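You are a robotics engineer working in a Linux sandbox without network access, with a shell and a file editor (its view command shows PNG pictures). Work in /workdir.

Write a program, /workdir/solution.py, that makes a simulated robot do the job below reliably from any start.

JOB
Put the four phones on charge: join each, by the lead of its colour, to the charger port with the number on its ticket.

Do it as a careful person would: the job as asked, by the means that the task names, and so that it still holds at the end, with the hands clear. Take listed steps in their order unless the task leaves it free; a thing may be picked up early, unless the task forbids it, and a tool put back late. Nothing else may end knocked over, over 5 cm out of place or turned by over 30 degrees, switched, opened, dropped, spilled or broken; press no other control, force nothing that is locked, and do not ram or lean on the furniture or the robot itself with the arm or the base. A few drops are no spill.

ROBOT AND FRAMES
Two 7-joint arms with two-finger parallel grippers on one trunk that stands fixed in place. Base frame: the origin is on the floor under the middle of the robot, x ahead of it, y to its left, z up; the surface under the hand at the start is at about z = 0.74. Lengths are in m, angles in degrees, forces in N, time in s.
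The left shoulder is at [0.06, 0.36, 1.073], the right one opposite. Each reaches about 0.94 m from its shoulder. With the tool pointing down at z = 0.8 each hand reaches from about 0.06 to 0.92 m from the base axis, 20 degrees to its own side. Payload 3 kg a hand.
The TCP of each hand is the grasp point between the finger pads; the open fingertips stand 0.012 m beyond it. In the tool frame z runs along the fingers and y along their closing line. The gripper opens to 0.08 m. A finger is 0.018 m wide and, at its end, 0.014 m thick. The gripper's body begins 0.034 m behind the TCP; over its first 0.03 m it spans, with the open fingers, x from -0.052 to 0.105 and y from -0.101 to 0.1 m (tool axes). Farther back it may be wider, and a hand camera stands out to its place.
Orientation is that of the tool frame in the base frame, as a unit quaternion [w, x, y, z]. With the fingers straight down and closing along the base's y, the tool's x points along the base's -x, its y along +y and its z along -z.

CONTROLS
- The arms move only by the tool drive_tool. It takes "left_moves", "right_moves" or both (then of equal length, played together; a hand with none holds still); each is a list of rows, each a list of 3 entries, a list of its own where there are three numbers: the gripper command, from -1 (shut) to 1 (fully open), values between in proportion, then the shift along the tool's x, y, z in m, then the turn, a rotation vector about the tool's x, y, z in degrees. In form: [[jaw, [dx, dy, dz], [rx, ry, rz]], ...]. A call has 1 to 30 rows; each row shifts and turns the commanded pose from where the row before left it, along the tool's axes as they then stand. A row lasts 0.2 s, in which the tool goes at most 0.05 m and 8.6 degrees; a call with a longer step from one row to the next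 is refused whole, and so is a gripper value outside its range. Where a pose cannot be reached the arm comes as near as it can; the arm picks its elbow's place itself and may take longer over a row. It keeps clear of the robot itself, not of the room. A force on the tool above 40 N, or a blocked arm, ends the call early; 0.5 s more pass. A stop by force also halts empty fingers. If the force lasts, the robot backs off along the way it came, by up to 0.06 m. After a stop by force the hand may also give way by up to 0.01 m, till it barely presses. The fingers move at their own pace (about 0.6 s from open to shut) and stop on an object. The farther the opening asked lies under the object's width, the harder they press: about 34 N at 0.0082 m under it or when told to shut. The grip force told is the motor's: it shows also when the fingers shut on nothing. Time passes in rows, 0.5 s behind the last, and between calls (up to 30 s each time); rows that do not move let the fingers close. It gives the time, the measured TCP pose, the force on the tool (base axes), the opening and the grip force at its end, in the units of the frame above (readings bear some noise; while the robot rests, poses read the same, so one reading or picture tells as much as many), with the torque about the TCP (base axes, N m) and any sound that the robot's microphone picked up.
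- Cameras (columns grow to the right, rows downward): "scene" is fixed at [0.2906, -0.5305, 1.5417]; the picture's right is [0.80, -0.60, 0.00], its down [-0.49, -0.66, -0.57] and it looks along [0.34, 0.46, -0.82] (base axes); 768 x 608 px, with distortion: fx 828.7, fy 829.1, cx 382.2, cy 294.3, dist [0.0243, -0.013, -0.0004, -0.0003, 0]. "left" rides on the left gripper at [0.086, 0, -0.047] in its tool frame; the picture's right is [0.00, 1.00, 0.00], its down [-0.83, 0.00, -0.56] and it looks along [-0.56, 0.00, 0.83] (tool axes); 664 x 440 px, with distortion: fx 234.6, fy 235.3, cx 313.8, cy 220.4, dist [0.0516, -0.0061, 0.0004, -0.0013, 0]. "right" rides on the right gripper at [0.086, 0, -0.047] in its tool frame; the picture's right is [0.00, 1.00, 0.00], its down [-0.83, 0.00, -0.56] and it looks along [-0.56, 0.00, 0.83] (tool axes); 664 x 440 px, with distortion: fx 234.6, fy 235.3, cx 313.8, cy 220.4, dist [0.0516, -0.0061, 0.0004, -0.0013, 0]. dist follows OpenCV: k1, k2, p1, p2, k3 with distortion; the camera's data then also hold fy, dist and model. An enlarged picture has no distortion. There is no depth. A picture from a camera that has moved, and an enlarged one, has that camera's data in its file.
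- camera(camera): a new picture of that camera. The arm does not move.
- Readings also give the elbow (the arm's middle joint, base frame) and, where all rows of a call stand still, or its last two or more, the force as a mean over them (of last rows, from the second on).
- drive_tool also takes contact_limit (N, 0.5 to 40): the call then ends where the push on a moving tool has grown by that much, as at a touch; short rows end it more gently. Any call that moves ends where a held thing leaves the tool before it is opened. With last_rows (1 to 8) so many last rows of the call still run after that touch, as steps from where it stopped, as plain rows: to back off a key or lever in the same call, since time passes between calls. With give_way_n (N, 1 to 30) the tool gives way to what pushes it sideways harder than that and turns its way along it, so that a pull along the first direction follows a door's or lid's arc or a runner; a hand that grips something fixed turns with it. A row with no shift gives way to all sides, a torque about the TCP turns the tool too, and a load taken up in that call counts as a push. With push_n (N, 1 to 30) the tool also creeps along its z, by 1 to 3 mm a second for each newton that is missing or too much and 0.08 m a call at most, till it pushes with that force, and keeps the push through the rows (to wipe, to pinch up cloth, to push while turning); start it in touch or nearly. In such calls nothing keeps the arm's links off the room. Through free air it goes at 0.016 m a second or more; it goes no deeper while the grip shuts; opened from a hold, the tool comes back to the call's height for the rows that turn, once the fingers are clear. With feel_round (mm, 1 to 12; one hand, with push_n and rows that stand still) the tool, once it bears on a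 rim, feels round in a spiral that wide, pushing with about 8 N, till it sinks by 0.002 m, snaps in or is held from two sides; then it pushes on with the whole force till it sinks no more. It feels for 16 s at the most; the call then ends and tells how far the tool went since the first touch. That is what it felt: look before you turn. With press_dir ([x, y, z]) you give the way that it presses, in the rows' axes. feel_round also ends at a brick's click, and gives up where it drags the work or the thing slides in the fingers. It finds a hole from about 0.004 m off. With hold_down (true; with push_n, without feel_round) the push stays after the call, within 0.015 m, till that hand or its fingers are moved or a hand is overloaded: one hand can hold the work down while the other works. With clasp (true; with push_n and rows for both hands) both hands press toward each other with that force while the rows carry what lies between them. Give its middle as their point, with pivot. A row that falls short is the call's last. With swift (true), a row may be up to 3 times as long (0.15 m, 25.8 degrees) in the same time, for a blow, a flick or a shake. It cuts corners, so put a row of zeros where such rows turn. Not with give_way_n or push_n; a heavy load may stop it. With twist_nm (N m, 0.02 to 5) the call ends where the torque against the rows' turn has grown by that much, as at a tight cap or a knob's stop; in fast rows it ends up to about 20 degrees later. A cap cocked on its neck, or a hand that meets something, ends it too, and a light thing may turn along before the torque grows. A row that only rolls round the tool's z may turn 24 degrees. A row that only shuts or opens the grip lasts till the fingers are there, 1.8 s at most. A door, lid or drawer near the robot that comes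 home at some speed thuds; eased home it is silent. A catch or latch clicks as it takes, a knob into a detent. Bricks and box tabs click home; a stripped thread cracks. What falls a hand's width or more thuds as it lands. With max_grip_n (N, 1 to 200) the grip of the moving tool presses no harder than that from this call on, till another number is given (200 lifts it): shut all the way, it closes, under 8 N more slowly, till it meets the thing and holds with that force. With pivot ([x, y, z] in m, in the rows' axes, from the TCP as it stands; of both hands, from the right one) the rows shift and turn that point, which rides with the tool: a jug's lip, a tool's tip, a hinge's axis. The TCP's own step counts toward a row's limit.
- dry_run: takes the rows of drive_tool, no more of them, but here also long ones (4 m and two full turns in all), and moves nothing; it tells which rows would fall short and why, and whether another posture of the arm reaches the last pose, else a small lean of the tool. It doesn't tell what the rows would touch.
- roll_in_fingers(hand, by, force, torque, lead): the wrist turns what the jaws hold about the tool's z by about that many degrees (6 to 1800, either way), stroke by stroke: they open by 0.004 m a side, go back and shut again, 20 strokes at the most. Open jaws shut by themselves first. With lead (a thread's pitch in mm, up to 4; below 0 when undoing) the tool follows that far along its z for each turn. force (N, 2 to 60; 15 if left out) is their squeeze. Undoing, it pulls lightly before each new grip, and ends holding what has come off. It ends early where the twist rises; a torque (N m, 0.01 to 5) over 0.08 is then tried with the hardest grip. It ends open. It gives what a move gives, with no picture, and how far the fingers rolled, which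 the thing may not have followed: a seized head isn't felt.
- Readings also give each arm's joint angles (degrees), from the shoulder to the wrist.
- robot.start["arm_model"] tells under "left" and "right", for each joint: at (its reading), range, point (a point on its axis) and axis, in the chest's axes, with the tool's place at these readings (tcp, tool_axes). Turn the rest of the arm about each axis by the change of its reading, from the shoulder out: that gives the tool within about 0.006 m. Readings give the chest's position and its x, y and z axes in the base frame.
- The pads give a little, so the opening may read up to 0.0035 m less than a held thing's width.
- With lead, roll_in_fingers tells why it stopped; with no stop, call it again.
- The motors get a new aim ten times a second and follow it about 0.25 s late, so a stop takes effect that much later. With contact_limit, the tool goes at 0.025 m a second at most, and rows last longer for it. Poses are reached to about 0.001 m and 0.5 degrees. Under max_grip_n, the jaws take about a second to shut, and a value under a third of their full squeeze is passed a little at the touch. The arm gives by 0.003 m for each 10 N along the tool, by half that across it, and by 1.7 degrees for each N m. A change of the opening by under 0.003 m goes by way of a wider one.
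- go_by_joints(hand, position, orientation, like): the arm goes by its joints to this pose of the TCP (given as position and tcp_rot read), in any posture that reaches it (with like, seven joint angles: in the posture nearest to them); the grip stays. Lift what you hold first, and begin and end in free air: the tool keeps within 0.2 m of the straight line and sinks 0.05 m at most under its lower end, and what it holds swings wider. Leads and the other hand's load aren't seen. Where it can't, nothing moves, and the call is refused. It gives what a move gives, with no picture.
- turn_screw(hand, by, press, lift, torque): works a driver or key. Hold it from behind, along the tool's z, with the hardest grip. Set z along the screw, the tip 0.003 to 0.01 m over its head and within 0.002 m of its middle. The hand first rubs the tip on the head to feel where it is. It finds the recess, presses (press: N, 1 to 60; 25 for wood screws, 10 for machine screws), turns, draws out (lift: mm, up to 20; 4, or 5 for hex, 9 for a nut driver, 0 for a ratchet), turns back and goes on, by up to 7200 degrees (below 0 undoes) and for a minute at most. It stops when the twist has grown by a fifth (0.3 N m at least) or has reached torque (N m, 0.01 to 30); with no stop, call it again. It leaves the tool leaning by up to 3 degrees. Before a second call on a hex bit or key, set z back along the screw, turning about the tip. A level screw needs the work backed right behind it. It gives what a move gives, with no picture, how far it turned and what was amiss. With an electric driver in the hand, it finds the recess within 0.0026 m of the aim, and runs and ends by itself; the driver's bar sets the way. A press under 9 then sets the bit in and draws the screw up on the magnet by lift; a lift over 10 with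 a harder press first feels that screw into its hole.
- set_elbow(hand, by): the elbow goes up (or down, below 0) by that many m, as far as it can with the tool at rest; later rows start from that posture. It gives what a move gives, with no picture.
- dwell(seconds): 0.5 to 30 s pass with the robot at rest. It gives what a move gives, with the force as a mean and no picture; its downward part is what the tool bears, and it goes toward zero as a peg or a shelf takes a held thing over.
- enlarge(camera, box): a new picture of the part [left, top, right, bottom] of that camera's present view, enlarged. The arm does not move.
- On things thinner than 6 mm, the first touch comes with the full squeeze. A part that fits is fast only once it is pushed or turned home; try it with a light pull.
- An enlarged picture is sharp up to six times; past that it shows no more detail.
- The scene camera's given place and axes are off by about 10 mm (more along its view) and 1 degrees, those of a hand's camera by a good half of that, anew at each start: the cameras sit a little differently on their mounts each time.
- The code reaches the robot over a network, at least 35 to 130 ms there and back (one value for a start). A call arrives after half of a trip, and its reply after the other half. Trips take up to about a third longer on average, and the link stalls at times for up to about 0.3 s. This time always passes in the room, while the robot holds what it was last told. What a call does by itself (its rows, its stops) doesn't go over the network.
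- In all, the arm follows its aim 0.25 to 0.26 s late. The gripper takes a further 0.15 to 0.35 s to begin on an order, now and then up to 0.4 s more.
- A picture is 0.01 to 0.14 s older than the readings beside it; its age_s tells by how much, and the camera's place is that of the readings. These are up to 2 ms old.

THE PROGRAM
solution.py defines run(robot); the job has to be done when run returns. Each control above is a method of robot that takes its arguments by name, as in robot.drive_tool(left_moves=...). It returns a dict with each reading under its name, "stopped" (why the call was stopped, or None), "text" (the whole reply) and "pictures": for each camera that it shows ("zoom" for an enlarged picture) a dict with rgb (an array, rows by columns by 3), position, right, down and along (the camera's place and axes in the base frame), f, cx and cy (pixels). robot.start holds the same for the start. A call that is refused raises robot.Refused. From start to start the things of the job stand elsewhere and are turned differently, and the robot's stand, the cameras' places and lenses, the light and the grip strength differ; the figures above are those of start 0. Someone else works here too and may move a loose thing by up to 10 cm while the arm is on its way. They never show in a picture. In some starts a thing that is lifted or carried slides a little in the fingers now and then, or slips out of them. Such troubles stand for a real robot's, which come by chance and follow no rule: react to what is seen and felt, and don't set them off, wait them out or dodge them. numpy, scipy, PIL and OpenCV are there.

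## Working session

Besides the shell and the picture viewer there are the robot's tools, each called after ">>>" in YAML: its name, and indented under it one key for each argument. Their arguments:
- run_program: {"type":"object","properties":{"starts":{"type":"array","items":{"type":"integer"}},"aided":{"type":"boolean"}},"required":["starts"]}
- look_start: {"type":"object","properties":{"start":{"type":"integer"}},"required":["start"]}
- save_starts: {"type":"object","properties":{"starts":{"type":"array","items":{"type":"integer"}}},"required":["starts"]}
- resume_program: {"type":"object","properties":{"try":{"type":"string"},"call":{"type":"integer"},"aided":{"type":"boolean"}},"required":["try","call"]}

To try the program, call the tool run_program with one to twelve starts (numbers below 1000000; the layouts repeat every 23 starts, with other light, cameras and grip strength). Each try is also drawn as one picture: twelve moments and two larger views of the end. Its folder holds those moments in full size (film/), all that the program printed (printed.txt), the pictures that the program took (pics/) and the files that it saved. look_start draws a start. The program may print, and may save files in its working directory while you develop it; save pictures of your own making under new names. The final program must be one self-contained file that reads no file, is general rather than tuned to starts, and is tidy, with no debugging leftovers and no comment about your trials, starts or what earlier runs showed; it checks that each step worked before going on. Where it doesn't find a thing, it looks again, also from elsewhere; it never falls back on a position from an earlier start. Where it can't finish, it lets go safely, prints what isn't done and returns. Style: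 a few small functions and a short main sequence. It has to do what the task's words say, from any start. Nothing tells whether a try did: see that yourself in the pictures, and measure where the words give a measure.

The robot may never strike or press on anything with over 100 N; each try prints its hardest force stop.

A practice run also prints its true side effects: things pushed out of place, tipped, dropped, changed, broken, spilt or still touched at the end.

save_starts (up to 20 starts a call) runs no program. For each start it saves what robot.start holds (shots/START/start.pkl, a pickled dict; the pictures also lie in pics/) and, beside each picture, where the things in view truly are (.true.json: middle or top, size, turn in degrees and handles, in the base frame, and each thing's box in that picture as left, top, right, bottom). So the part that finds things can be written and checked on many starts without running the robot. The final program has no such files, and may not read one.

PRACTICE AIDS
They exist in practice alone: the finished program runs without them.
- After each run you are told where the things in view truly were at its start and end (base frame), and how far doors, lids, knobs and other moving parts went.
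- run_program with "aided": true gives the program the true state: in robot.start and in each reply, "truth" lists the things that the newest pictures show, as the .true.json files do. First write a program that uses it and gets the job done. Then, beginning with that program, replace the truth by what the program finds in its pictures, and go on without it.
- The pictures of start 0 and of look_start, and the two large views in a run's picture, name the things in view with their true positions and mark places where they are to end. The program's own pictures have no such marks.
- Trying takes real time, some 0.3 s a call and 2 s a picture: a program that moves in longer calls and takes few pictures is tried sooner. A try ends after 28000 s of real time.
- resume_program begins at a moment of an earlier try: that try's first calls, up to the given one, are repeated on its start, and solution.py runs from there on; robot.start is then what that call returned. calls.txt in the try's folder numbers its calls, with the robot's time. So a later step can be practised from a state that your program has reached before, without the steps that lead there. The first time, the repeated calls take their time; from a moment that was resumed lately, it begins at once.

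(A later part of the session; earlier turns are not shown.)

```bash
cd /workdir && cat src/a_head.py src/b_view.py src/c_rack.py
```

```text
"""Join each phone, by the lead of its colour, to the charger port named on its ticket.

Lengths are in metres, angles in degrees and forces in newtons, in the robot's base frame.
"""
from dataclasses import dataclass, field, replace
from functools import cached_property
from itertools import combinations, product

import cv2
import numpy as np
from scipy.optimize import least_squares, linear_sum_assignment
from scipy.spatial.transform import Rotation

HUES = {"red": (-12, 20), "green": (88, 178), "blue": (177, 267), "yellow": (32, 76)}  # from, to
SATURATION = {"red": 0.75, "yellow": 0.85, "green": 0.6, "blue": 0.72}
TABLE_Z = 0.74
PORT_HEIGHT, PHONE_HEIGHT, CHARGER_HEIGHT = 0.046, 0.0525, 0.085
PORT_SPACING = 0.036
BODY = {"wide": (0.026, 0.016, 0.008), "narrow": (0.024, 0.012, 0.008)}  # length, width, thickness
TONGUE = {"wide": 0.009, "narrow": 0.007}
SLEEVE = 0.009  # length of the sleeve behind a plug's body
HANG = 0.42  # how far a lead that is held by one plug hangs down
SPAN = 0.30  # how far apart a lead's plugs may be with the lead still slack
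STRIDE = 0.004  # between the places of a traced lead
CARRY_HEIGHT = 0.105  # of the grasp point over the table: the fingertips then clear the charger
PITCH, STEEP = 10, 24  # usual and greatest forward lean of the fingers: it adds reach and clears the charger
LANE = 0.185  # width of table that a lead takes up when it is laid aside
EASY_JOINTS = [0, 20, 0, 110, 0, 50, 0]  # the arm's posture with the elbow straight up
UP = np.array([0.0, 0.0, 1.0])


class Trouble(Exception):
    """A step did not work; the text says how."""


class NoGrasp(Trouble):
    """There is no way to get the fingers round a plug or its lead."""


def heading(yaw):
    angle = np.radians(yaw)
    return np.stack([np.cos(angle), np.sin(angle), 0 * angle], -1)


def yaw_of(direction):
    return np.degrees(np.arctan2(direction[1], direction[0]))


def turned(points, yaw):
    return points @ np.array([heading(yaw), heading(yaw + 90), UP])


def wrapped(angle):
    return (angle + 180) % 360 - 180


def distance(a, b):
    return np.linalg.norm(np.subtract(a, b), axis=-1)


def box_points(xs, ys, zs, step=0.01):
    ranges = [np.linspace(low, high, int(np.ceil((high - low) / step)) + 1) for low, high in (xs, ys, zs)]
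    return np.stack(np.meshgrid(*ranges), -1).reshape(-1, 3)


def tool_axes(yaw, pitch, roll=0.0):
    """Fingers down, swung forward by pitch and sideways by roll, the whole turned by yaw."""
    return Rotation.from_euler("ZXY", [yaw, roll, 180 - pitch], degrees=True).as_matrix()


def grid(origin, step_down, step_right, shape):
    """Points of a plane, laid out like the pixels of a picture."""
    rows, columns = np.mgrid[:shape[0], :shape[1]]
    return origin + rows[..., None] * np.asarray(step_down) + columns[..., None] * np.asarray(step_right)


def best_match(image, template):
    """Score and sub-pixel (row, column) of the template's middle where it fits best."""
    score = cv2.matchTemplate(image, template, cv2.TM_CCOEFF_NORMED)
    r, c = np.unravel_index(score.argmax(), score.shape)
    if not (0 < r < score.shape[0] - 1 and 0 < c < score.shape[1] - 1):
        return 0.0, None
    before, after = score[[r - 1, r], [c, c - 1]], score[[r + 1, r], [c, c + 1]]
    shift = (after - before) / (2 * (2 * score[r, c] - before - after) + 1e-9)
    return float(score[r, c]), np.array([r, c]) + shift + (np.array(template.shape) - 1) / 2


# ---------------------------------------------------------------- cameras and arms

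class View:
    """A picture from a hand's camera, with the geometry to map places onto it."""

    def __init__(self, picture, hand, enlarged=False):
        self.hand, self.tool_place, self.tool_axes = hand, hand.position, hand.axes
        self.rgb = picture["rgb"].astype(np.float32)
        self.focal = np.array([picture["f"], picture.get("fy", picture["f"])])
        self.centre = np.array([picture["cx"], picture["cy"]])
        self.dist = np.asarray(picture.get("dist", np.zeros(5)), float)
        self.given_place = np.asarray(picture["position"], float)
        self.given_axes = Rotation.from_matrix(np.transpose([picture[k] for k in ("right", "down", "along")]))
        self.clear = np.ones(self.rgb.shape[:2], np.float32)
        if not enlarged:
            self.clear[int(self.centre[1] + 0.28 * self.focal[1]):] = 0  # the fingers show there

    def pose(self, mount=None):
        """True place and axes of the camera; mount is its shift and turn from the given ones."""
        mount = self.hand.mount if mount is None else mount
        axes = self.given_axes * Rotation.from_rotvec(mount[3:6])
        return self.given_place + self.given_axes.apply(mount[:3]), axes.as_matrix()

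    def from_tool(self, points):
        return self.tool_place + points @ self.tool_axes.T

    def bearings(self, points, mount=None):
        place, axes = self.pose(mount)
        local = (points - place) @ axes
        return local / np.maximum(local[..., 2:], 1e-3)

    def pixels(self, points):
        x, y, _ = np.moveaxis(self.bearings(points), -1, 0)
        k1, k2, p1, p2, k3 = self.dist
        r2 = np.minimum(x * x + y * y, 4.0)
        gain = 1 + r2 * (k1 + r2 * (k2 + r2 * k3))
        bent = [x * gain + 2 * p1 * x * y + p2 * (r2 + 2 * x * x), y * gain + p1 * (r2 + 2 * y * y) + 2 * p2 * x * y]
        return np.stack(bent, -1) * self.focal + self.centre

    def sample(self, points, *images):
        """The images' values at a grid of places."""
        where = self.pixels(points).astype(np.float32)
        return [cv2.remap(image, where, None, cv2.INTER_LINEAR) for image in images]

    def on_level(self, bearings, z, mount=None):
        place, axes = self.pose(mount)
        rays = bearings @ axes.T
        return place + rays * (z - place[2]) / rays[..., 2:]

    @cached_property
    def colours(self):
        """For each lead colour, how strongly (0 to 1) each pixel shows it."""
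        hue, saturation, value = cv2.split(cv2.cvtColor(self.rgb / self.hand.grey, cv2.COLOR_RGB2HSV))
        vivid = saturation * value / (value + 0.02)
        inside = {name: (high - low) / 2 - abs(wrapped(hue - (low + high) / 2)) for name, (low, high) in HUES.items()}
        return {name: np.clip(vivid / SATURATION[name] / 0.6 - 0.45, 0, 1) * np.clip(inside[name] / 5, 0, 1) for name in HUES}


class Hand:
    """One arm with its gripper and camera."""

    def __init__(self, robot, name):
        self.robot, self.name = robot, name
        self.side = 1 if name == "left" else -1
        self.shoulder = np.array([0.06, 0.36 * self.side, 1.073])
        self.mount, self.grey, self.table = np.zeros(6), np.ones(3, np.float32), TABLE_Z
        self.ports = {}  # the ports' places as this hand's camera measured them
        self.grip_box = None  # the part of the camera's picture that shows what the fingers hold
        self.angles, self.jaw = np.array([0.0, 0.0, 0.0]), 1.0
        self.tried = []  # where it has tried to grasp
        self.heard_pop = False  # the sound of a plug leaving its port
        self.read(robot.start)

    def read(self, reply):
        self.position = np.array(reply[self.name + "_position"], float)
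        self.axes = Rotation.from_quat(np.roll(reply[self.name + "_tcp_rot"], -1)).as_matrix()
        self.force = np.array(reply[self.name + "_force"], float)
        self.opening = reply[self.name + "_grip_width"]
        self.heard_pop |= "pop" in reply["text"].partition("heard")[2]
        return reply

    def spare_reach(self, position, angles):
        """How far the arm is from being stretched out at that pose."""
        fingers = tool_axes(*angles)[:, 2]
        span = position - 0.207 * fingers - self.shoulder
        along = span @ fingers
        return 0.719 - np.hypot(along, np.linalg.norm(np.cross(span, fingers), axis=-1) - 0.088)

    def within_reach(self, position, angles):
        """The position, drawn toward the shoulder as far as the arm needs."""
        position = np.array(position, float)
        inward = (self.shoulder - position) * [1, 1, 0]
        while self.spare_reach(position, angles) < 0.02:
            position += 0.005 * inward / np.linalg.norm(inward)
        return position

    def drive(self, rows, **options):
        for first in range(0, len(rows), 30):
            reply = self.read(self.robot.drive_tool(**{self.name + "_moves": rows[first:first + 30]}, **options))
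            if reply["stopped"]:
                break
        return reply

    def measured_angles(self, near_yaw):
        yaw, roll, lean = Rotation.from_matrix(self.axes @ tool_axes(0, 0).T).as_euler("ZXY", degrees=True)
        return np.array([near_yaw + wrapped(yaw - near_yaw), -lean, roll])

    def follow(self, waypoints, step=0.04, **options):
        """Go through (position, angles) in straight lines. With options, a stop is the caller's affair."""
        position, angles, rows = self.position, self.measured_angles(self.angles[0]), []
        for goal, goal_angles in waypoints:
            shift, turn = goal - position, goal_angles - angles
            count = int(max(np.linalg.norm(shift) / step, np.abs(turn).sum() / 7)) + 1
            poses = [tool_axes(*(angles + turn * k / count)) for k in range(count + 1)]
            rows += [[self.jaw, (shift @ a / count).tolist(), Rotation.from_matrix(a.T @ b).as_rotvec(degrees=True).tolist()]
                     for a, b in zip(poses, poses[1:])]
            position, angles = goal, np.array(goal_angles, float)
        reply, halfway, self.angles = self.drive(rows, **options), (self.angles[0] + angles[0]) / 2, angles
        if not options and (reply["stopped"] or np.linalg.norm(position - self.position) > 0.02):
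            self.angles = self.measured_angles(halfway)
            raise Trouble(f"the {self.name} arm did not get where it was sent ({reply['stopped']})")
        return reply

    def move(self, position, angles=None, **options):
        """Go in a straight line; angles are yaw, pitch and roll."""
        return self.follow([(position, self.angles if angles is None else angles)], **options)

    def settle(self, position, tolerance=0.0007):
        """Correct the position until the readings agree with it."""
        for _ in range(5):
            miss = position - self.position
            if np.abs(miss).max() < tolerance:
                break
            self.move(self.position + 0.75 * miss)

    def grip(self, opening):
        self.jaw = opening / 0.04 - 1
        self.drive([[self.jaw, [0, 0, 0], [0, 0, 0]]])

    def look(self, box=None):
        self.read(self.robot.dwell(seconds=0.5))
        if box is None:
            return View(self.robot.camera(camera=self.name)["pictures"][self.name], self)
        return View(self.robot.enlarge(camera=self.name, box=box)["pictures"]["zoom"], self, enlarged=True)

    def look_from(self, position, angles):
        self.move(self.within_reach(position, angles), angles)
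        return self.look()

    def rise(self, height=CARRY_HEIGHT, step=0.04):
        if self.position[2] < self.table + height - 0.005:
            self.move(np.array([*self.position[:2], self.table + height]), step=step)

    def swing(self, position, angles):
        """Go to a pose high over the table by the joints, which unwinds the shoulder on the way."""
        if distance(position, self.position) < 0.01:
            return
        self.rise(0.19)
        turn = np.roll(Rotation.from_matrix(tool_axes(*angles)).as_quat(), 1)
        try:
            self.read(self.robot.go_by_joints(hand=self.name, position=position.tolist(), orientation=turn.tolist(), like=EASY_JOINTS))
        except self.robot.Refused as refusal:
            note("REFUSED", refusal)
        self.angles = self.measured_angles(angles[0] if distance(position, self.position) < 0.02 else self.angles[0])
        if distance(position, self.position) >= 0.02:
            self.move(position, angles)

    def park(self):
        """Go out of the other arm's way."""
        self.swing(np.array([0.6, 0.54 * self.side, 0.96]), (0, 0, 0))

# ---------------------------------------------------------------- camera calibration

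def table_patches(view, points):
    """The table's grain seen from above, and where nothing covers it."""
    balanced = view.rgb / view.hand.grey
    tint = cv2.blur(np.ptp(balanced, axis=2) / (balanced.max(2) + 0.07), (3, 3))
    grain, bare = view.sample(points, np.log(balanced.mean(2) + 0.07), view.clear * (tint < 0.17))
    grain = cv2.GaussianBlur(grain, (0, 0), 0.8) - cv2.GaussianBlur(grain, (0, 0), 3)
    return grain, cv2.erode((bare > 0.99).astype(np.uint8), np.ones((29, 29)), borderValue=0)


def match_table(views, points, search):
    """Bearings of the same spots of the table in pairs of views."""
    maps, half, matches = [table_patches(view, points) for view in views], 12, []
    edge = half + search
    for (a, (grain_a, bare_a)), (b, (grain_b, bare_b)) in combinations(zip(views, maps), 2):
        pairs = []
        for r, c in product(range(edge, points.shape[0] - edge, 16), range(edge, points.shape[1] - edge, 16)):
            if bare_a[r, c] and bare_b[r, c]:
                score, at = best_match(grain_b[r - edge:r + edge + 1, c - edge:c + edge + 1],
                                       grain_a[r - half:r + half + 1, c - half:c + half + 1])
                if score > 0.72:
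                    pairs.append([points[r, c], points[r, c] + np.append(at - edge, 0) * 0.001])
        if pairs:
            pairs = np.array(pairs)
            matches.append((a, a.bearings(pairs[:, 0]), b, b.bearings(pairs[:, 1])))
    return matches


def calibrate(hand, views, front):
    """Find the camera's true mounting and the table's height, such that all views agree."""
    def misfit(x):
        gaps = [(a.on_level(p, x[6], x) - b.on_level(q, x[6], x))[:, :2].ravel() for a, p, b, q in matches]
        return 1000 * np.concatenate(gaps)

    for search, scale in ((16, 1.0), (5, 0.3), (3, 0.2)):
        points = grid(np.array([front[0] - 0.24, front[1] - 0.27, hand.table]), [0.001, 0, 0], [0, 0.001, 0], (245, 540))
        matches = match_table(views, points, search)
        if len(matches) < len(views):
            raise Trouble(f"the {hand.name} camera shows too little of the table")
        fit = least_squares(misfit, np.append(hand.mount, hand.table), loss="soft_l1", f_scale=scale, x_scale=0.005)
        fit = least_squares(misfit, fit.x, loss="cauchy", f_scale=scale, x_scale=0.005)
        hand.mount, hand.table = fit.x[:6], fit.x[6]
    note("calibrated", hand.name, len(fit.fun), np.median(abs(fit.fun)), hand.mount[:3] * 1000, np.degrees(hand.mount[3:]), hand.table)
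    if np.median(abs(fit.fun)) > 0.5:
        raise Trouble(f"the {hand.name} camera's views disagree")


# ---------------------------------------------------------------- phones, charger and tickets

@dataclass
class Rack:
    """The row of phones with the charger among them."""
    middle: np.ndarray  # middle of the line of the charger's ports
    yaw: float  # direction in which plugs go in
    phones: dict  # colour -> place of the phone's port
    slots: dict = field(default_factory=dict)  # colour -> its charger port, counted from the left
    seated: set = field(default_factory=set)  # (colour, kind) of the plugs that are in
    edge: float = None  # depth of the table's front edge

    @property
    def inward(self):
        return heading(self.yaw)

    @property
    def left(self):
        return heading(self.yaw + 90)

    @property
    def half_width(self):
        return max(abs(self.local(port)[1]) for port in self.phones.values()) + 0.045

    def local(self, points):
        """Depth behind the ports' face and distance to the left of the charger's middle."""
        return (points - self.middle) @ self.inward, (points - self.middle) @ self.left

    def place(self, depth, left):
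        """The place at the height of the ports that has these local coordinates."""
        return self.middle + depth * self.inward + left * self.left

    def way(self, colour):
        """1 if the phone stands to the left of its charger port, else -1."""
        return np.sign((self.port(colour, "narrow") - self.port(colour, "wide")) @ self.left)

    def port(self, colour, kind, hand=None):
        """Where a plug belongs, by that hand's own measure if it has one."""
        if kind == "narrow":
            name, place = colour, self.phones[colour]
        else:
            name = self.slots[colour]
            place = self.middle + (1.5 - name) * PORT_SPACING * self.left
        return hand.ports.get(name, np.array([*place[:2], hand.table + PORT_HEIGHT])) if hand else place

    def box_of(self, colour, kind=None):
        """A phone or a seated plug as a box: depth from, to; left from, to; height from, to."""
        left = self.local(self.port(colour, kind or "narrow"))[1]
        if kind:
            return -0.038, 0, left - 0.009, left + 0.009, PORT_HEIGHT - 0.005, PORT_HEIGHT + 0.005
        return 0, 0.16, left - 0.04, left + 0.04, PORT_HEIGHT - 0.008, PHONE_HEIGHT

    def boxes(self):
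        """All that stands on the table."""
        boxes = [(0, 0.11, -0.079, 0.079, 0, CHARGER_HEIGHT)] + [self.box_of(*name) for name in self.seated]
        for colour in self.phones:
            _, _, right, left, _, top = phone = self.box_of(colour)
            strap = (0.085, 0.115, right - 0.01, left + 0.01, 0, top + 0.007)
            boxes += [phone, strap, (0.005, 0.16, right - 0.014, left + 0.014, 0, 0.04)]
        return boxes

    def height(self, points, margin):
        """The height over the table of whatever stands within margin of each point."""
        depth, left = self.local(points)
        return np.max([top * ((depth > d0 - margin) & (depth < d1 + margin) & (left > l0 - margin) & (left < l1 + margin))
                       for d0, d1, l0, l1, _, top in self.boxes()], axis=0)

    def face(self, middle, half_width, half_height, pixel):
        """An upright picture grid on the ports' face."""
        shape = (2 * round(half_height / pixel) + 1, 2 * round(half_width / pixel) + 1)
        corner = middle + pixel * (shape[0] // 2 * UP + shape[1] // 2 * self.left)
        return grid(corner, -pixel * UP, -pixel * self.left, shape)


def find_phone(views, colour):
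    """The place of a phone's port, from its coloured frame round a dark screen with a white ticket."""
    points = grid(np.array([0.6, -0.55, TABLE_Z + PHONE_HEIGHT]), [0.002, 0, 0], [0, 0.002, 0], (200, 550))
    frame, screen, ticket = np.zeros((3, 42, 39), np.float32)
    frame[:3, 4:-4] = frame[4:, :3] = frame[4:, -3:] = 1
    screen[4:-2, 4:7] = screen[4:-2, -7:-4] = screen[33:, 4:-4] = 1
    ticket[8:29, 9:14] = ticket[8:29, -14:-9] = 1
    best, place = 0.3, None
    for view in views:
        light = (view.rgb / view.hand.grey).min(2)
        layers = view.sample(points, view.colours[colour], np.clip(1.6 - 2 * light, 0, 1), np.clip(light, 0, 1))
        score = np.prod([cv2.matchTemplate(layer, part / part.sum(), cv2.TM_CCORR)
                         for layer, part in zip(layers, (frame, screen, ticket))], axis=0)
        r, c = np.unravel_index(score.argmax(), score.shape)
        if score[r, c] > best:
            best, place = score[r, c], points[r, c + 19] + (PORT_HEIGHT - PHONE_HEIGHT) * UP
    if place is None:
        raise Trouble(f"the {colour} phone is not to be seen")
    return place


def line_yaw(points):
    """The direction square to a row of points."""
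    points = np.array(points)
    return -np.degrees(np.arctan(np.polyfit(points[:, 1], points[:, 0], 1)[0]))


def find_rack(views):
    """The phones, and the charger in the widest gap between them."""
    phones = {colour: find_phone(views, colour) for colour in HUES}
    row = np.array(sorted(phones.values(), key=lambda place: place[1]))
    gap = np.diff(row[:, 1]).argmax()
    return Rack(row[gap:gap + 2].mean(0), line_yaw(row), phones)


def sight_port(view, rack, guess, width, height, search):
    """Where a dark opening of that size shows on the face near the guess, or None."""
    pixel, margin = 0.00025, 0.002
    points = rack.face(guess, width / 2 + margin + search, height / 2 + margin + search, pixel)
    bright, clear = view.sample(points, view.rgb.max(2), view.clear)
    towards = guess - view.pose()[0]
    if clear.min() < 0.99 or towards @ rack.inward < 0.5 * np.linalg.norm(towards):
        return None
    hole = np.zeros((2 * round(height / 2 / pixel) + 1, 2 * round(width / 2 / pixel) + 1), np.float32)
    template = cv2.GaussianBlur(np.pad(hole, round(margin / pixel), constant_values=1), (0, 0), 2.5)
    score, at = best_match(bright, template)
    return points[0, 0] - pixel * (at[0] * UP + at[1] * rack.left) if score > 0.75 else None


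def locate_port(views, rack, guess, width, height):
    """A port's place where the lines of sight from several views meet, or None."""
    for search in (0.009, 0.002):
        sights = [(view.pose()[0], sight_port(view, rack, guess, width, height, search)) for view in views]
        sights = [(eye, (spot - eye) / np.linalg.norm(spot - eye)) for eye, spot in sights if spot is not None]
        if len(sights) < 2:
            return None
        eyes, rays = np.moveaxis(sights, 1, 0)
        fit = least_squares(lambda x: np.append(np.cross(x - eyes, rays), 0.02 * (x - guess)), guess,
                            loss="soft_l1", f_scale=0.0003, x_scale=0.001, gtol=None)
        guess = fit.x
    return guess


def locate_ports(views, rack):
    """All ports that these views show: the phones' by colour, the charger's by place from the left."""
    ports = {colour: locate_port(views, rack, place, 0.009, 0.004) for colour, place in rack.phones.items()}
    for slot in range(4):
        ports[slot] = locate_port(views, rack, rack.middle + (1.5 - slot) * PORT_SPACING * rack.left, 0.0135, 0.0055)
    return {name: place for name, place in ports.items() if place is not None}


def glyph(picture):
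    """The digit in the middle of an upright picture, scaled to a standard size, or None."""
    _, ink = cv2.threshold(np.clip(picture, 0, 255).astype(np.uint8), 0, 1, cv2.THRESH_BINARY_INV | cv2.THRESH_OTSU)
    count, labels, stats, _ = cv2.connectedComponentsWithStats(ink)
    inner = [k for k in range(1, count) if stats[k, 0] > 0 and stats[k, 0] + stats[k, 2] < ink.shape[1]]
    if not inner:
        return None
    k = max(inner, key=lambda k: stats[k, 4])
    left, top, width, height = stats[k, :4]
    scale = 48 / height
    shift = [[scale, 0, 20 - scale * (left + width / 2)], [0, scale, 4 - scale * top]]
    digit = cv2.GaussianBlur(cv2.warpAffine((labels == k).astype(np.float32), np.array(shift), (40, 56)), (0, 0), 1.5)
    return (digit - digit.mean()) / digit.std()


def glyphs(views, points):
    """The digit on a grid of places, from each view that shows all of it."""
    samples = [view.sample(points, view.rgb.mean(2), view.clear) for view in views]
    digits = [glyph(picture) for picture, clear in samples if clear.min() > 0.99]
    return [digit for digit in digits if digit is not None]


def read_tickets(views, rack):
    """For each phone, the charger port whose printed number looks like the one on its ticket."""
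    labels = [glyphs(views, rack.face(rack.middle + (1.5 - slot) * PORT_SPACING * rack.left + 0.0215 * UP,
                                      0.014, 0.0155, 0.0004)) for slot in range(4)]
    likeness = np.zeros((4, 4))
    for row, (colour, port) in enumerate(rack.phones.items()):
        corner = port + 0.063 * rack.inward + 0.021 * rack.left + (PHONE_HEIGHT - PORT_HEIGHT) * UP
        ticket = glyphs(views, grid(corner, -0.0005 * rack.inward, -0.0005 * rack.left, (104, 85)))
        if not ticket or not all(labels):
            raise Trouble(f"the {colour} phone's ticket or the charger's numbers can't be seen")
        likeness[row] = [np.median([np.mean(a * b) for a, b in product(ticket, label)]) for label in labels]
    rows, slots = linear_sum_assignment(-likeness)
    note("tickets", slots, likeness[rows, slots])
    if likeness[rows, slots].min() < 0.75:
        raise Trouble("the tickets can't be read")
    return dict(zip(rack.phones, slots.tolist()))


def table_edge(hand, rack):
    """The depth at which the brightness takes a step all along the rack."""
    depths = np.arange(-0.3, -0.14, 0.002)
    corner = rack.middle + depths[0] * rack.inward - (PORT_HEIGHT * UP + (0.15 - 0.2 * hand.side) * rack.left)
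    points = grid(corner, 0.002 * rack.inward, 0.003 * rack.left, (len(depths), 100))
    view = look_down(hand, rack, points[35, 50], 0.25)
    hand.park()
    profile = np.median(np.log(view.sample(points, view.rgb)[0] + 20), axis=1)
    return depths[2 + np.linalg.norm(profile[4:] - profile[:-4], axis=1).argmax()]


def overview(hand, aside):
    """A view of the whole work place; it also tells what grey looks like to this camera."""
    view = hand.look_from([0.6 + aside, (0.17 + aside) * hand.side, 1.0], (0, 15, 0))
    points = grid(np.array([0.58, -0.25, TABLE_Z]), [0.005, 0, 0], [0, 0.005, 0], (30, 100))
    rgb, clear = view.sample(points, view.rgb, view.clear)
    hand.grey = np.median(rgb[clear > 0.99], axis=0)
    return view


def study_half(hand, rack, aside):
    """Look at this hand's half of the rack from several poses, and calibrate its camera on them."""
    poses = [(-0.08, 0.20, 0.17, -45, 10, 0), (-0.05, 0.20, 0.12, 0, 10, 0), (-0.10, 0.17, 0.15, 0, 0, 20),
             (-0.07, 0.12, 0.13, 0, 22, 0), (-0.10, 0.12, 0.14, 0, -10, 0), (-0.10, 0.06, 0.15, 0, 5, -20),
             (-0.05, 0.04, 0.12, 0, 10, 0), (-0.07, 0.06, 0.16, 45, 10, 0)]
    views = []
    for depth, out, height, yaw, pitch, roll in poses:
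        place = rack.middle + (depth + aside / 2) * rack.inward + (out + aside) * hand.side * rack.left
        views.append(hand.look_from([*place[:2], TABLE_Z + height], (rack.yaw + yaw * hand.side, pitch, -roll * hand.side)))
    hand.park()
    calibrate(hand, views, rack.middle + 0.12 * hand.side * rack.left)
    column, row = views[0].pixels(views[0].from_tool(np.array([-0.002, 0, 0.009]))).astype(int).tolist()
    hand.grip_box = [column - 66, row - 44, column + 66, row + 44]
    return views


def study_rack(hands, aside):
    """Find the rack, each hand's ports in it, and which charger port each phone is to have."""
    wide_views = [overview(hand, aside) for hand in hands]
    for hand in hands:
        hand.park()
    rack = find_rack(wide_views)
    close_views = [study_half(hand, rack, aside) for hand in hands]
    rack = find_rack(wide_views)
    for hand, views in zip(hands, close_views):
        hand.ports = locate_ports(views, rack)
    ports = {name: [hand.ports[name] for hand in hands if name in hand.ports] for name in (*HUES, *range(4))}
    if not all(ports.values()):
        raise Trouble("not all ports are to be seen")
    ports = {name: np.mean(places, axis=0) for name, places in ports.items()}
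    rack = Rack(np.mean([ports[slot] for slot in range(4)], axis=0), line_yaw(list(ports.values())),
                {colour: ports[colour] for colour in HUES})
    note("rack", rack.middle, rack.yaw, {n: (hands[0].ports[n] - hands[1].ports[n]) * 1000 for n in ports if all(n in h.ports for h in hands)})
    rack.slots = read_tickets(wide_views + sum(close_views, []), rack)
    rack.edge = table_edge(hands[0], rack)
    note("edge", rack.edge)
    return rack
```

```bash
cd /workdir && cat src/d_plugs.py
```

```text
# ---------------------------------------------------------------- seeing plugs and leads

@dataclass
class Plug:
    colour: str
    kind: str
    place: np.ndarray  # middle of its body
    yaw: float  # the way its tongue points
    misfit: float = 0.0
    on_edge: bool = False

    @property
    def name(self):
        return self.colour, self.kind


def plug_shape(kind, on_edge=False):
    """Points on a plug's rounded body and on its sleeve; x points to the tongue."""
    ball = np.array([p for p in product((0, 0.5, 1), repeat=3) if max(p) == 1])
    corner = np.array(BODY[kind]) / 2 + 0.0018 * (ball / np.linalg.norm(ball, axis=1, keepdims=True) - 1)
    body = np.vstack([corner * signs for signs in product((-1, 1), repeat=3)])
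    ring = np.array([np.roll(heading(angle), 1) for angle in range(0, 360, 20)])
    rear = np.array([-BODY[kind][0] / 2, 0, 0])
    sleeve = np.vstack([rear + 0.0037 * ring, rear - [SLEEVE, 0, 0] + 0.0028 * ring])
    return [body[:, [0, 2, 1]] if on_edge else body, sleeve]


def fill_hull(image, pixels):
    cv2.fillConvexPoly(image, cv2.convexHull(np.round(pixels * 16).astype(np.int32)), 1, shift=4)


class Plan:
    """A view redrawn as from straight above, at the level of the leads, without the phones and seated plugs."""

    def __init__(self, view, rack, middle, half_size, pixel, level=0.004):
        self.view, self.pixel, self.eye = view, pixel, view.pose()[0]
        shape = tuple(2 * round(half / pixel) + 1 for half in half_size)
        self.origin = np.array([*(middle[:2] - pixel * (np.array(shape) // 2)), view.hand.table + level])
        points = grid(self.origin, [pixel, 0, 0], [0, pixel, 0], shape)
        clear, *layers = view.sample(points, view.clear, *view.colours.values())
        self.seen, self.colours = clear > 0.99, {}
        for colour, layer in zip(HUES, layers):
            hidden = np.zeros(shape, np.uint8)
            for kind in [None] + [kind for kind in BODY if (colour, kind) in rack.seated]:
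                corners = np.array(list(product(*np.reshape(rack.box_of(colour, kind), (3, 2)) + [-0.003, 0.003])))
                fill_hull(hidden, self.pixels(turned(corners, rack.yaw) + [*rack.middle[:2], view.hand.table]))
            self.colours[colour] = layer * (clear > 0.99) * (hidden == 0)
            self.seen &= hidden == 0
        self.clutter = np.max(list(self.colours.values()), axis=0)

    def others(self, colour):
        return np.max([layer for name, layer in self.colours.items() if name != colour], axis=0)

    def pixels(self, points):
        """Column and row at which the points show."""
        rays = points - self.eye
        level = self.eye + rays * (self.origin[2] - self.eye[2]) / np.minimum(rays[..., 2:], -1e-3)
        return (level - self.origin)[..., 1::-1] / self.pixel

    def place(self, row, column):
        return self.origin + self.pixel * np.array([row, column, 0])

    def at(self, layer, points):
        columns, rows = np.moveaxis(np.round(self.pixels(points)).astype(int), -1, 0)
        return layer[np.clip(rows, 0, layer.shape[0] - 1), np.clip(columns, 0, layer.shape[1] - 1)]


def fit_lying(plan, colour, kind, on_edge=False):
    """The pose near the plan's middle at which a plug's outline best fits the colour."""
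    own, others = plan.colours[colour], plan.others(colour)
    missing = np.clip(1 - own - 0.75 * others - 0.5 * ~plan.seen, 0, 1).astype(np.float32)
    centre, half = np.array(own.shape) // 2, round(0.028 / plan.pixel)
    middle = plan.place(*centre) + (BODY[kind][1] / 2 - 0.004) * on_edge * UP
    disc = cv2.getStructuringElement(cv2.MORPH_ELLIPSE, (2 * round(0.0035 / plan.pixel) + 1,) * 2)
    parts = plug_shape(kind, on_edge)
    parts.append(np.array(list(product((-0.02, -0.04), (-0.006, 0.006), (0,)))))  # where the lead leaves

    def attempt(yaw):
        body, sleeve, lead = masks = np.zeros((3, 2 * half + 1, 2 * half + 1), np.float32)
        for mask, part in zip(masks, parts):
            fill_hull(mask, plan.pixels(middle + turned(part, yaw)) - centre[::-1] + half)
        inside = np.maximum(body, sleeve)
        rim = cv2.dilate(inside, disc) * (1 - inside) * (1 - lead)
        cost = cv2.matchTemplate(missing, inside, cv2.TM_CCORR) + cv2.matchTemplate(own, rim, cv2.TM_CCORR)
        r, c = np.unravel_index(cost.argmin(), cost.shape)
        place = [*plan.place(r + half, c + half)[:2], middle[2]]
        return Plug(colour, kind, np.array(place), wrapped(yaw), cost[r, c] / inside.sum(), on_edge)

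    rough = min(map(attempt, range(0, 360, 12)), key=lambda plug: plug.misfit)
    return min((attempt(rough.yaw + turn) for turn in np.arange(-7.5, 8, 1.5)), key=lambda plug: plug.misfit)


def thick_spots(plan, colour, count=4):
    """Places where a colour is broader than a lead."""
    size = round(0.009 / plan.pixel)
    thick = cv2.blur(plan.colours[colour], (size, size))
    for _ in range(count):
        r, c = np.unravel_index(cv2.blur(thick, (size, size)).argmax(), thick.shape)
        if thick[r, c] < 0.55:
            return
        yield plan.place(r, c)
        cv2.circle(thick, (int(c), int(r)), round(0.018 / plan.pixel), 0, -1)


def find_plugs(plans, rack, colour):
    """The loose plugs of a lead, by kind; one that doesn't show is left out."""
    kinds = [kind for kind in BODY if (colour, kind) not in rack.seated]
    fits = []
    for plan in plans:
        for spot in thick_spots(plan, colour):
            nearest = min(np.linalg.norm(spot - other.eye) for other in plans)
            if np.linalg.norm(spot - plan.eye) < nearest + 0.06:
                patch = Plan(plan.view, rack, spot, (0.038, 0.038), 0.001)
                fits.append([fit_lying(patch, colour, kind) for kind in kinds])
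    options = [[None] + [fit[k] for fit in fits] for k in range(len(kinds))]

    def cost(choice):
        found = [plug for plug in choice if plug]
        same = len(found) == 2 and np.linalg.norm(found[0].place - found[1].place) < 0.011
        return sum(plug.misfit if plug else 0.47 for plug in choice) + 10 * same

    return {plug.kind: plug for plug in min(product(*options), key=cost) if plug}


def survey(hands, rack, shift):
    """Plans of the table in front of the rack, one from each hand; shift is forward and outward."""
    plans = []
    for hand in sorted(hands, key=lambda hand: hand.side * rack.local(hand.position)[1]):
        place = rack.middle + (shift[0] - 0.1) * rack.inward + (0.245 + shift[1]) * hand.side * rack.left
        angles = (rack.yaw, -3, 0)
        hand.swing(hand.within_reach([*place[:2], hand.table + 0.22], angles), angles)
        plans.append(Plan(hand.look(), rack, hand.position + [0.03, 0, 0], (0.2, 0.35), 0.001))
    return plans


def look_down(hand, rack, place, height):
    """A view from the camera at that height over the place."""
    angles = (rack.yaw, -10, 0)
    return hand.look_from([*place[:2], hand.table + height] - tool_axes(*angles) @ [0.086, 0, -0.047], angles)


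def look_closely(hand, rack, plug):
    """See a plug from above; gives its exact pose, or None, and a plan of what lies round it."""
    for _ in range(3):
        view = look_down(hand, rack, plug.place - 0.012 * rack.inward, 0.175)
        patch = Plan(view, rack, plug.place, (0.045, 0.045), 0.0005)
        fits = [fit_lying(patch, plug.colour, kind, on_edge) for kind, on_edge in product(BODY, (False, True))
                if (plug.colour, kind) not in rack.seated]
        seen = min(fits, key=lambda fit: fit.misfit + 0.06 * fit.on_edge)
        note("close", seen, [round(float(f.misfit), 2) for f in fits], TRUTHOF(seen))
        if seen.misfit > 0.45 or np.linalg.norm(seen.place - plug.place) < 0.014:
            break
        plug = seen
    return seen if seen.misfit <= 0.45 else None, Plan(view, rack, plug.place, (0.13, 0.13), 0.0006)


def looks_seated(hand, rack, name):
    """Whether a plug, seen from above, sits square and right home in its port."""
    home = rack.port(*name, hand) - BODY[name[1]][0] / 2 * rack.inward
    view = look_down(hand, rack, home - 0.02 * rack.inward, 0.18)
    seen = fit_lying(Plan(view, replace(rack, seated=set()), home, (0.033, 0.033), 0.0004, home[2] - hand.table), *name)
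    depth, left = np.subtract(rack.local(seen.place), rack.local(home))
    note("seated?", name, depth * 1000, left * 1000, seen.yaw - rack.yaw, seen.misfit, TRUTHOF(seen))
    return seen.misfit < 0.35 and abs(seen.yaw - rack.yaw) < 4 and depth > -0.0006 and abs(left) < 0.002


def trace_lead(plan, colour, start, yaw):
    """Places along a lead that leaves start about that way, as far as it shows; it may pass under others."""
    own = cv2.GaussianBlur(plan.colours[colour], (0, 0), 0.001 / plan.pixel)
    worth = np.max([own, 0.42 * plan.others(colour), 0.35 * ~plan.seen], axis=0) - 0.5
    turns = np.arange(-21, 22, 7)
    yaws, scores = yaw + 2.0 * turns, np.zeros(len(turns))
    paths = np.tile(plan.place(*plan.pixels(start)[::-1]), (len(turns), 1, 1))
    best, best_score = paths[0], 0
    while scores[0] > best_score - 2.5 and paths.shape[1] * STRIDE < 1.5 * SPAN:
        yaws = (yaws[:, None] + turns).ravel()
        ends = np.repeat(paths[:, -1], len(turns), axis=0) + STRIDE * heading(yaws)
        scores = (scores[:, None] - (turns / 35) ** 2).ravel() + plan.at(worth, ends)
        keep = np.argsort(-scores)[:80]
        yaws, scores, paths = yaws[keep], scores[keep], np.hstack([paths[keep // len(turns)], ends[keep, None]])
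        if scores[0] > best_score:
            best, best_score = paths[0], scores[0]
    return best


def see_hold(view, plug, hold):
    """How a plug sits in the fingers, from its near and far edges in an enlarged view, or None.

    A hold is the x and z of the body's middle in the tool's frame, and the pitch that sets it level.
    """
    half = 0.37 * BODY[plug.kind][1]
    points = grid(np.array([hold[0] - 0.04, -half, hold[1]]), [0.0001, 0, 0], [0, half / 10, 0], (800, 21))
    own, rgb = view.sample(view.from_tool(points), cv2.GaussianBlur(view.colours[plug.colour], (0, 0), 1.0), view.rgb)
    cover = (own > 0.15).mean(1)
    runs = np.flatnonzero(np.diff(np.concatenate([[0], cover > 0.9, [0]]))).reshape(-1, 2)
    if not len(runs):
        return None
    first, near = runs[np.diff(runs).argmax()]
    for start, end in runs[runs[:, 0] > first]:
        near = end if start - near < 20 else near  # a gleam may part the top from the rear
    faded = np.flatnonzero(cover[:first + 1] < 0.5).max(initial=0)  # the top may mirror the room before it ends
    profile = np.log(np.median(rgb, axis=1) + 20)
    sharpness = np.linalg.norm(profile[6:] - profile[:-6], axis=1)
    far = 3 + np.argmax(sharpness * np.exp(-((np.arange(len(sharpness)) + 13 - faded) / 50) ** 2))
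    eye, body = (view.pose()[0] - view.tool_place) @ view.tool_axes, plug_shape(plug.kind)[0]

    def slopes(places):
        return np.arctan2(places[:, 0] - eye[0], places[:, 2] - eye[2])

    def misfit(x):
        outline = slopes([x[0], 0, x[1]] + body @ tool_axes(0, x[2]))
        gaps = [outline.min(), outline.max()] - slopes(points[[far, near - 1], 10])
        return np.append(gaps / 0.002, (x - hold) / [0.002, 0.005, 10])

    fit = least_squares(misfit, hold, x_scale=[0.001, 0.001, 3])
    SHOW(view, [view.pixels(view.from_tool([fit.x[0], 0, fit.x[1]] + body @ tool_axes(0, fit.x[2])))])
    note("hold", fit.x * [1000, 1000, 1], "from", hold * [1000, 1000, 1], 2 * fit.cost, HELDTRUTH(view.hand, plug))
    return fit.x if fit.cost < 2.5 else None
```

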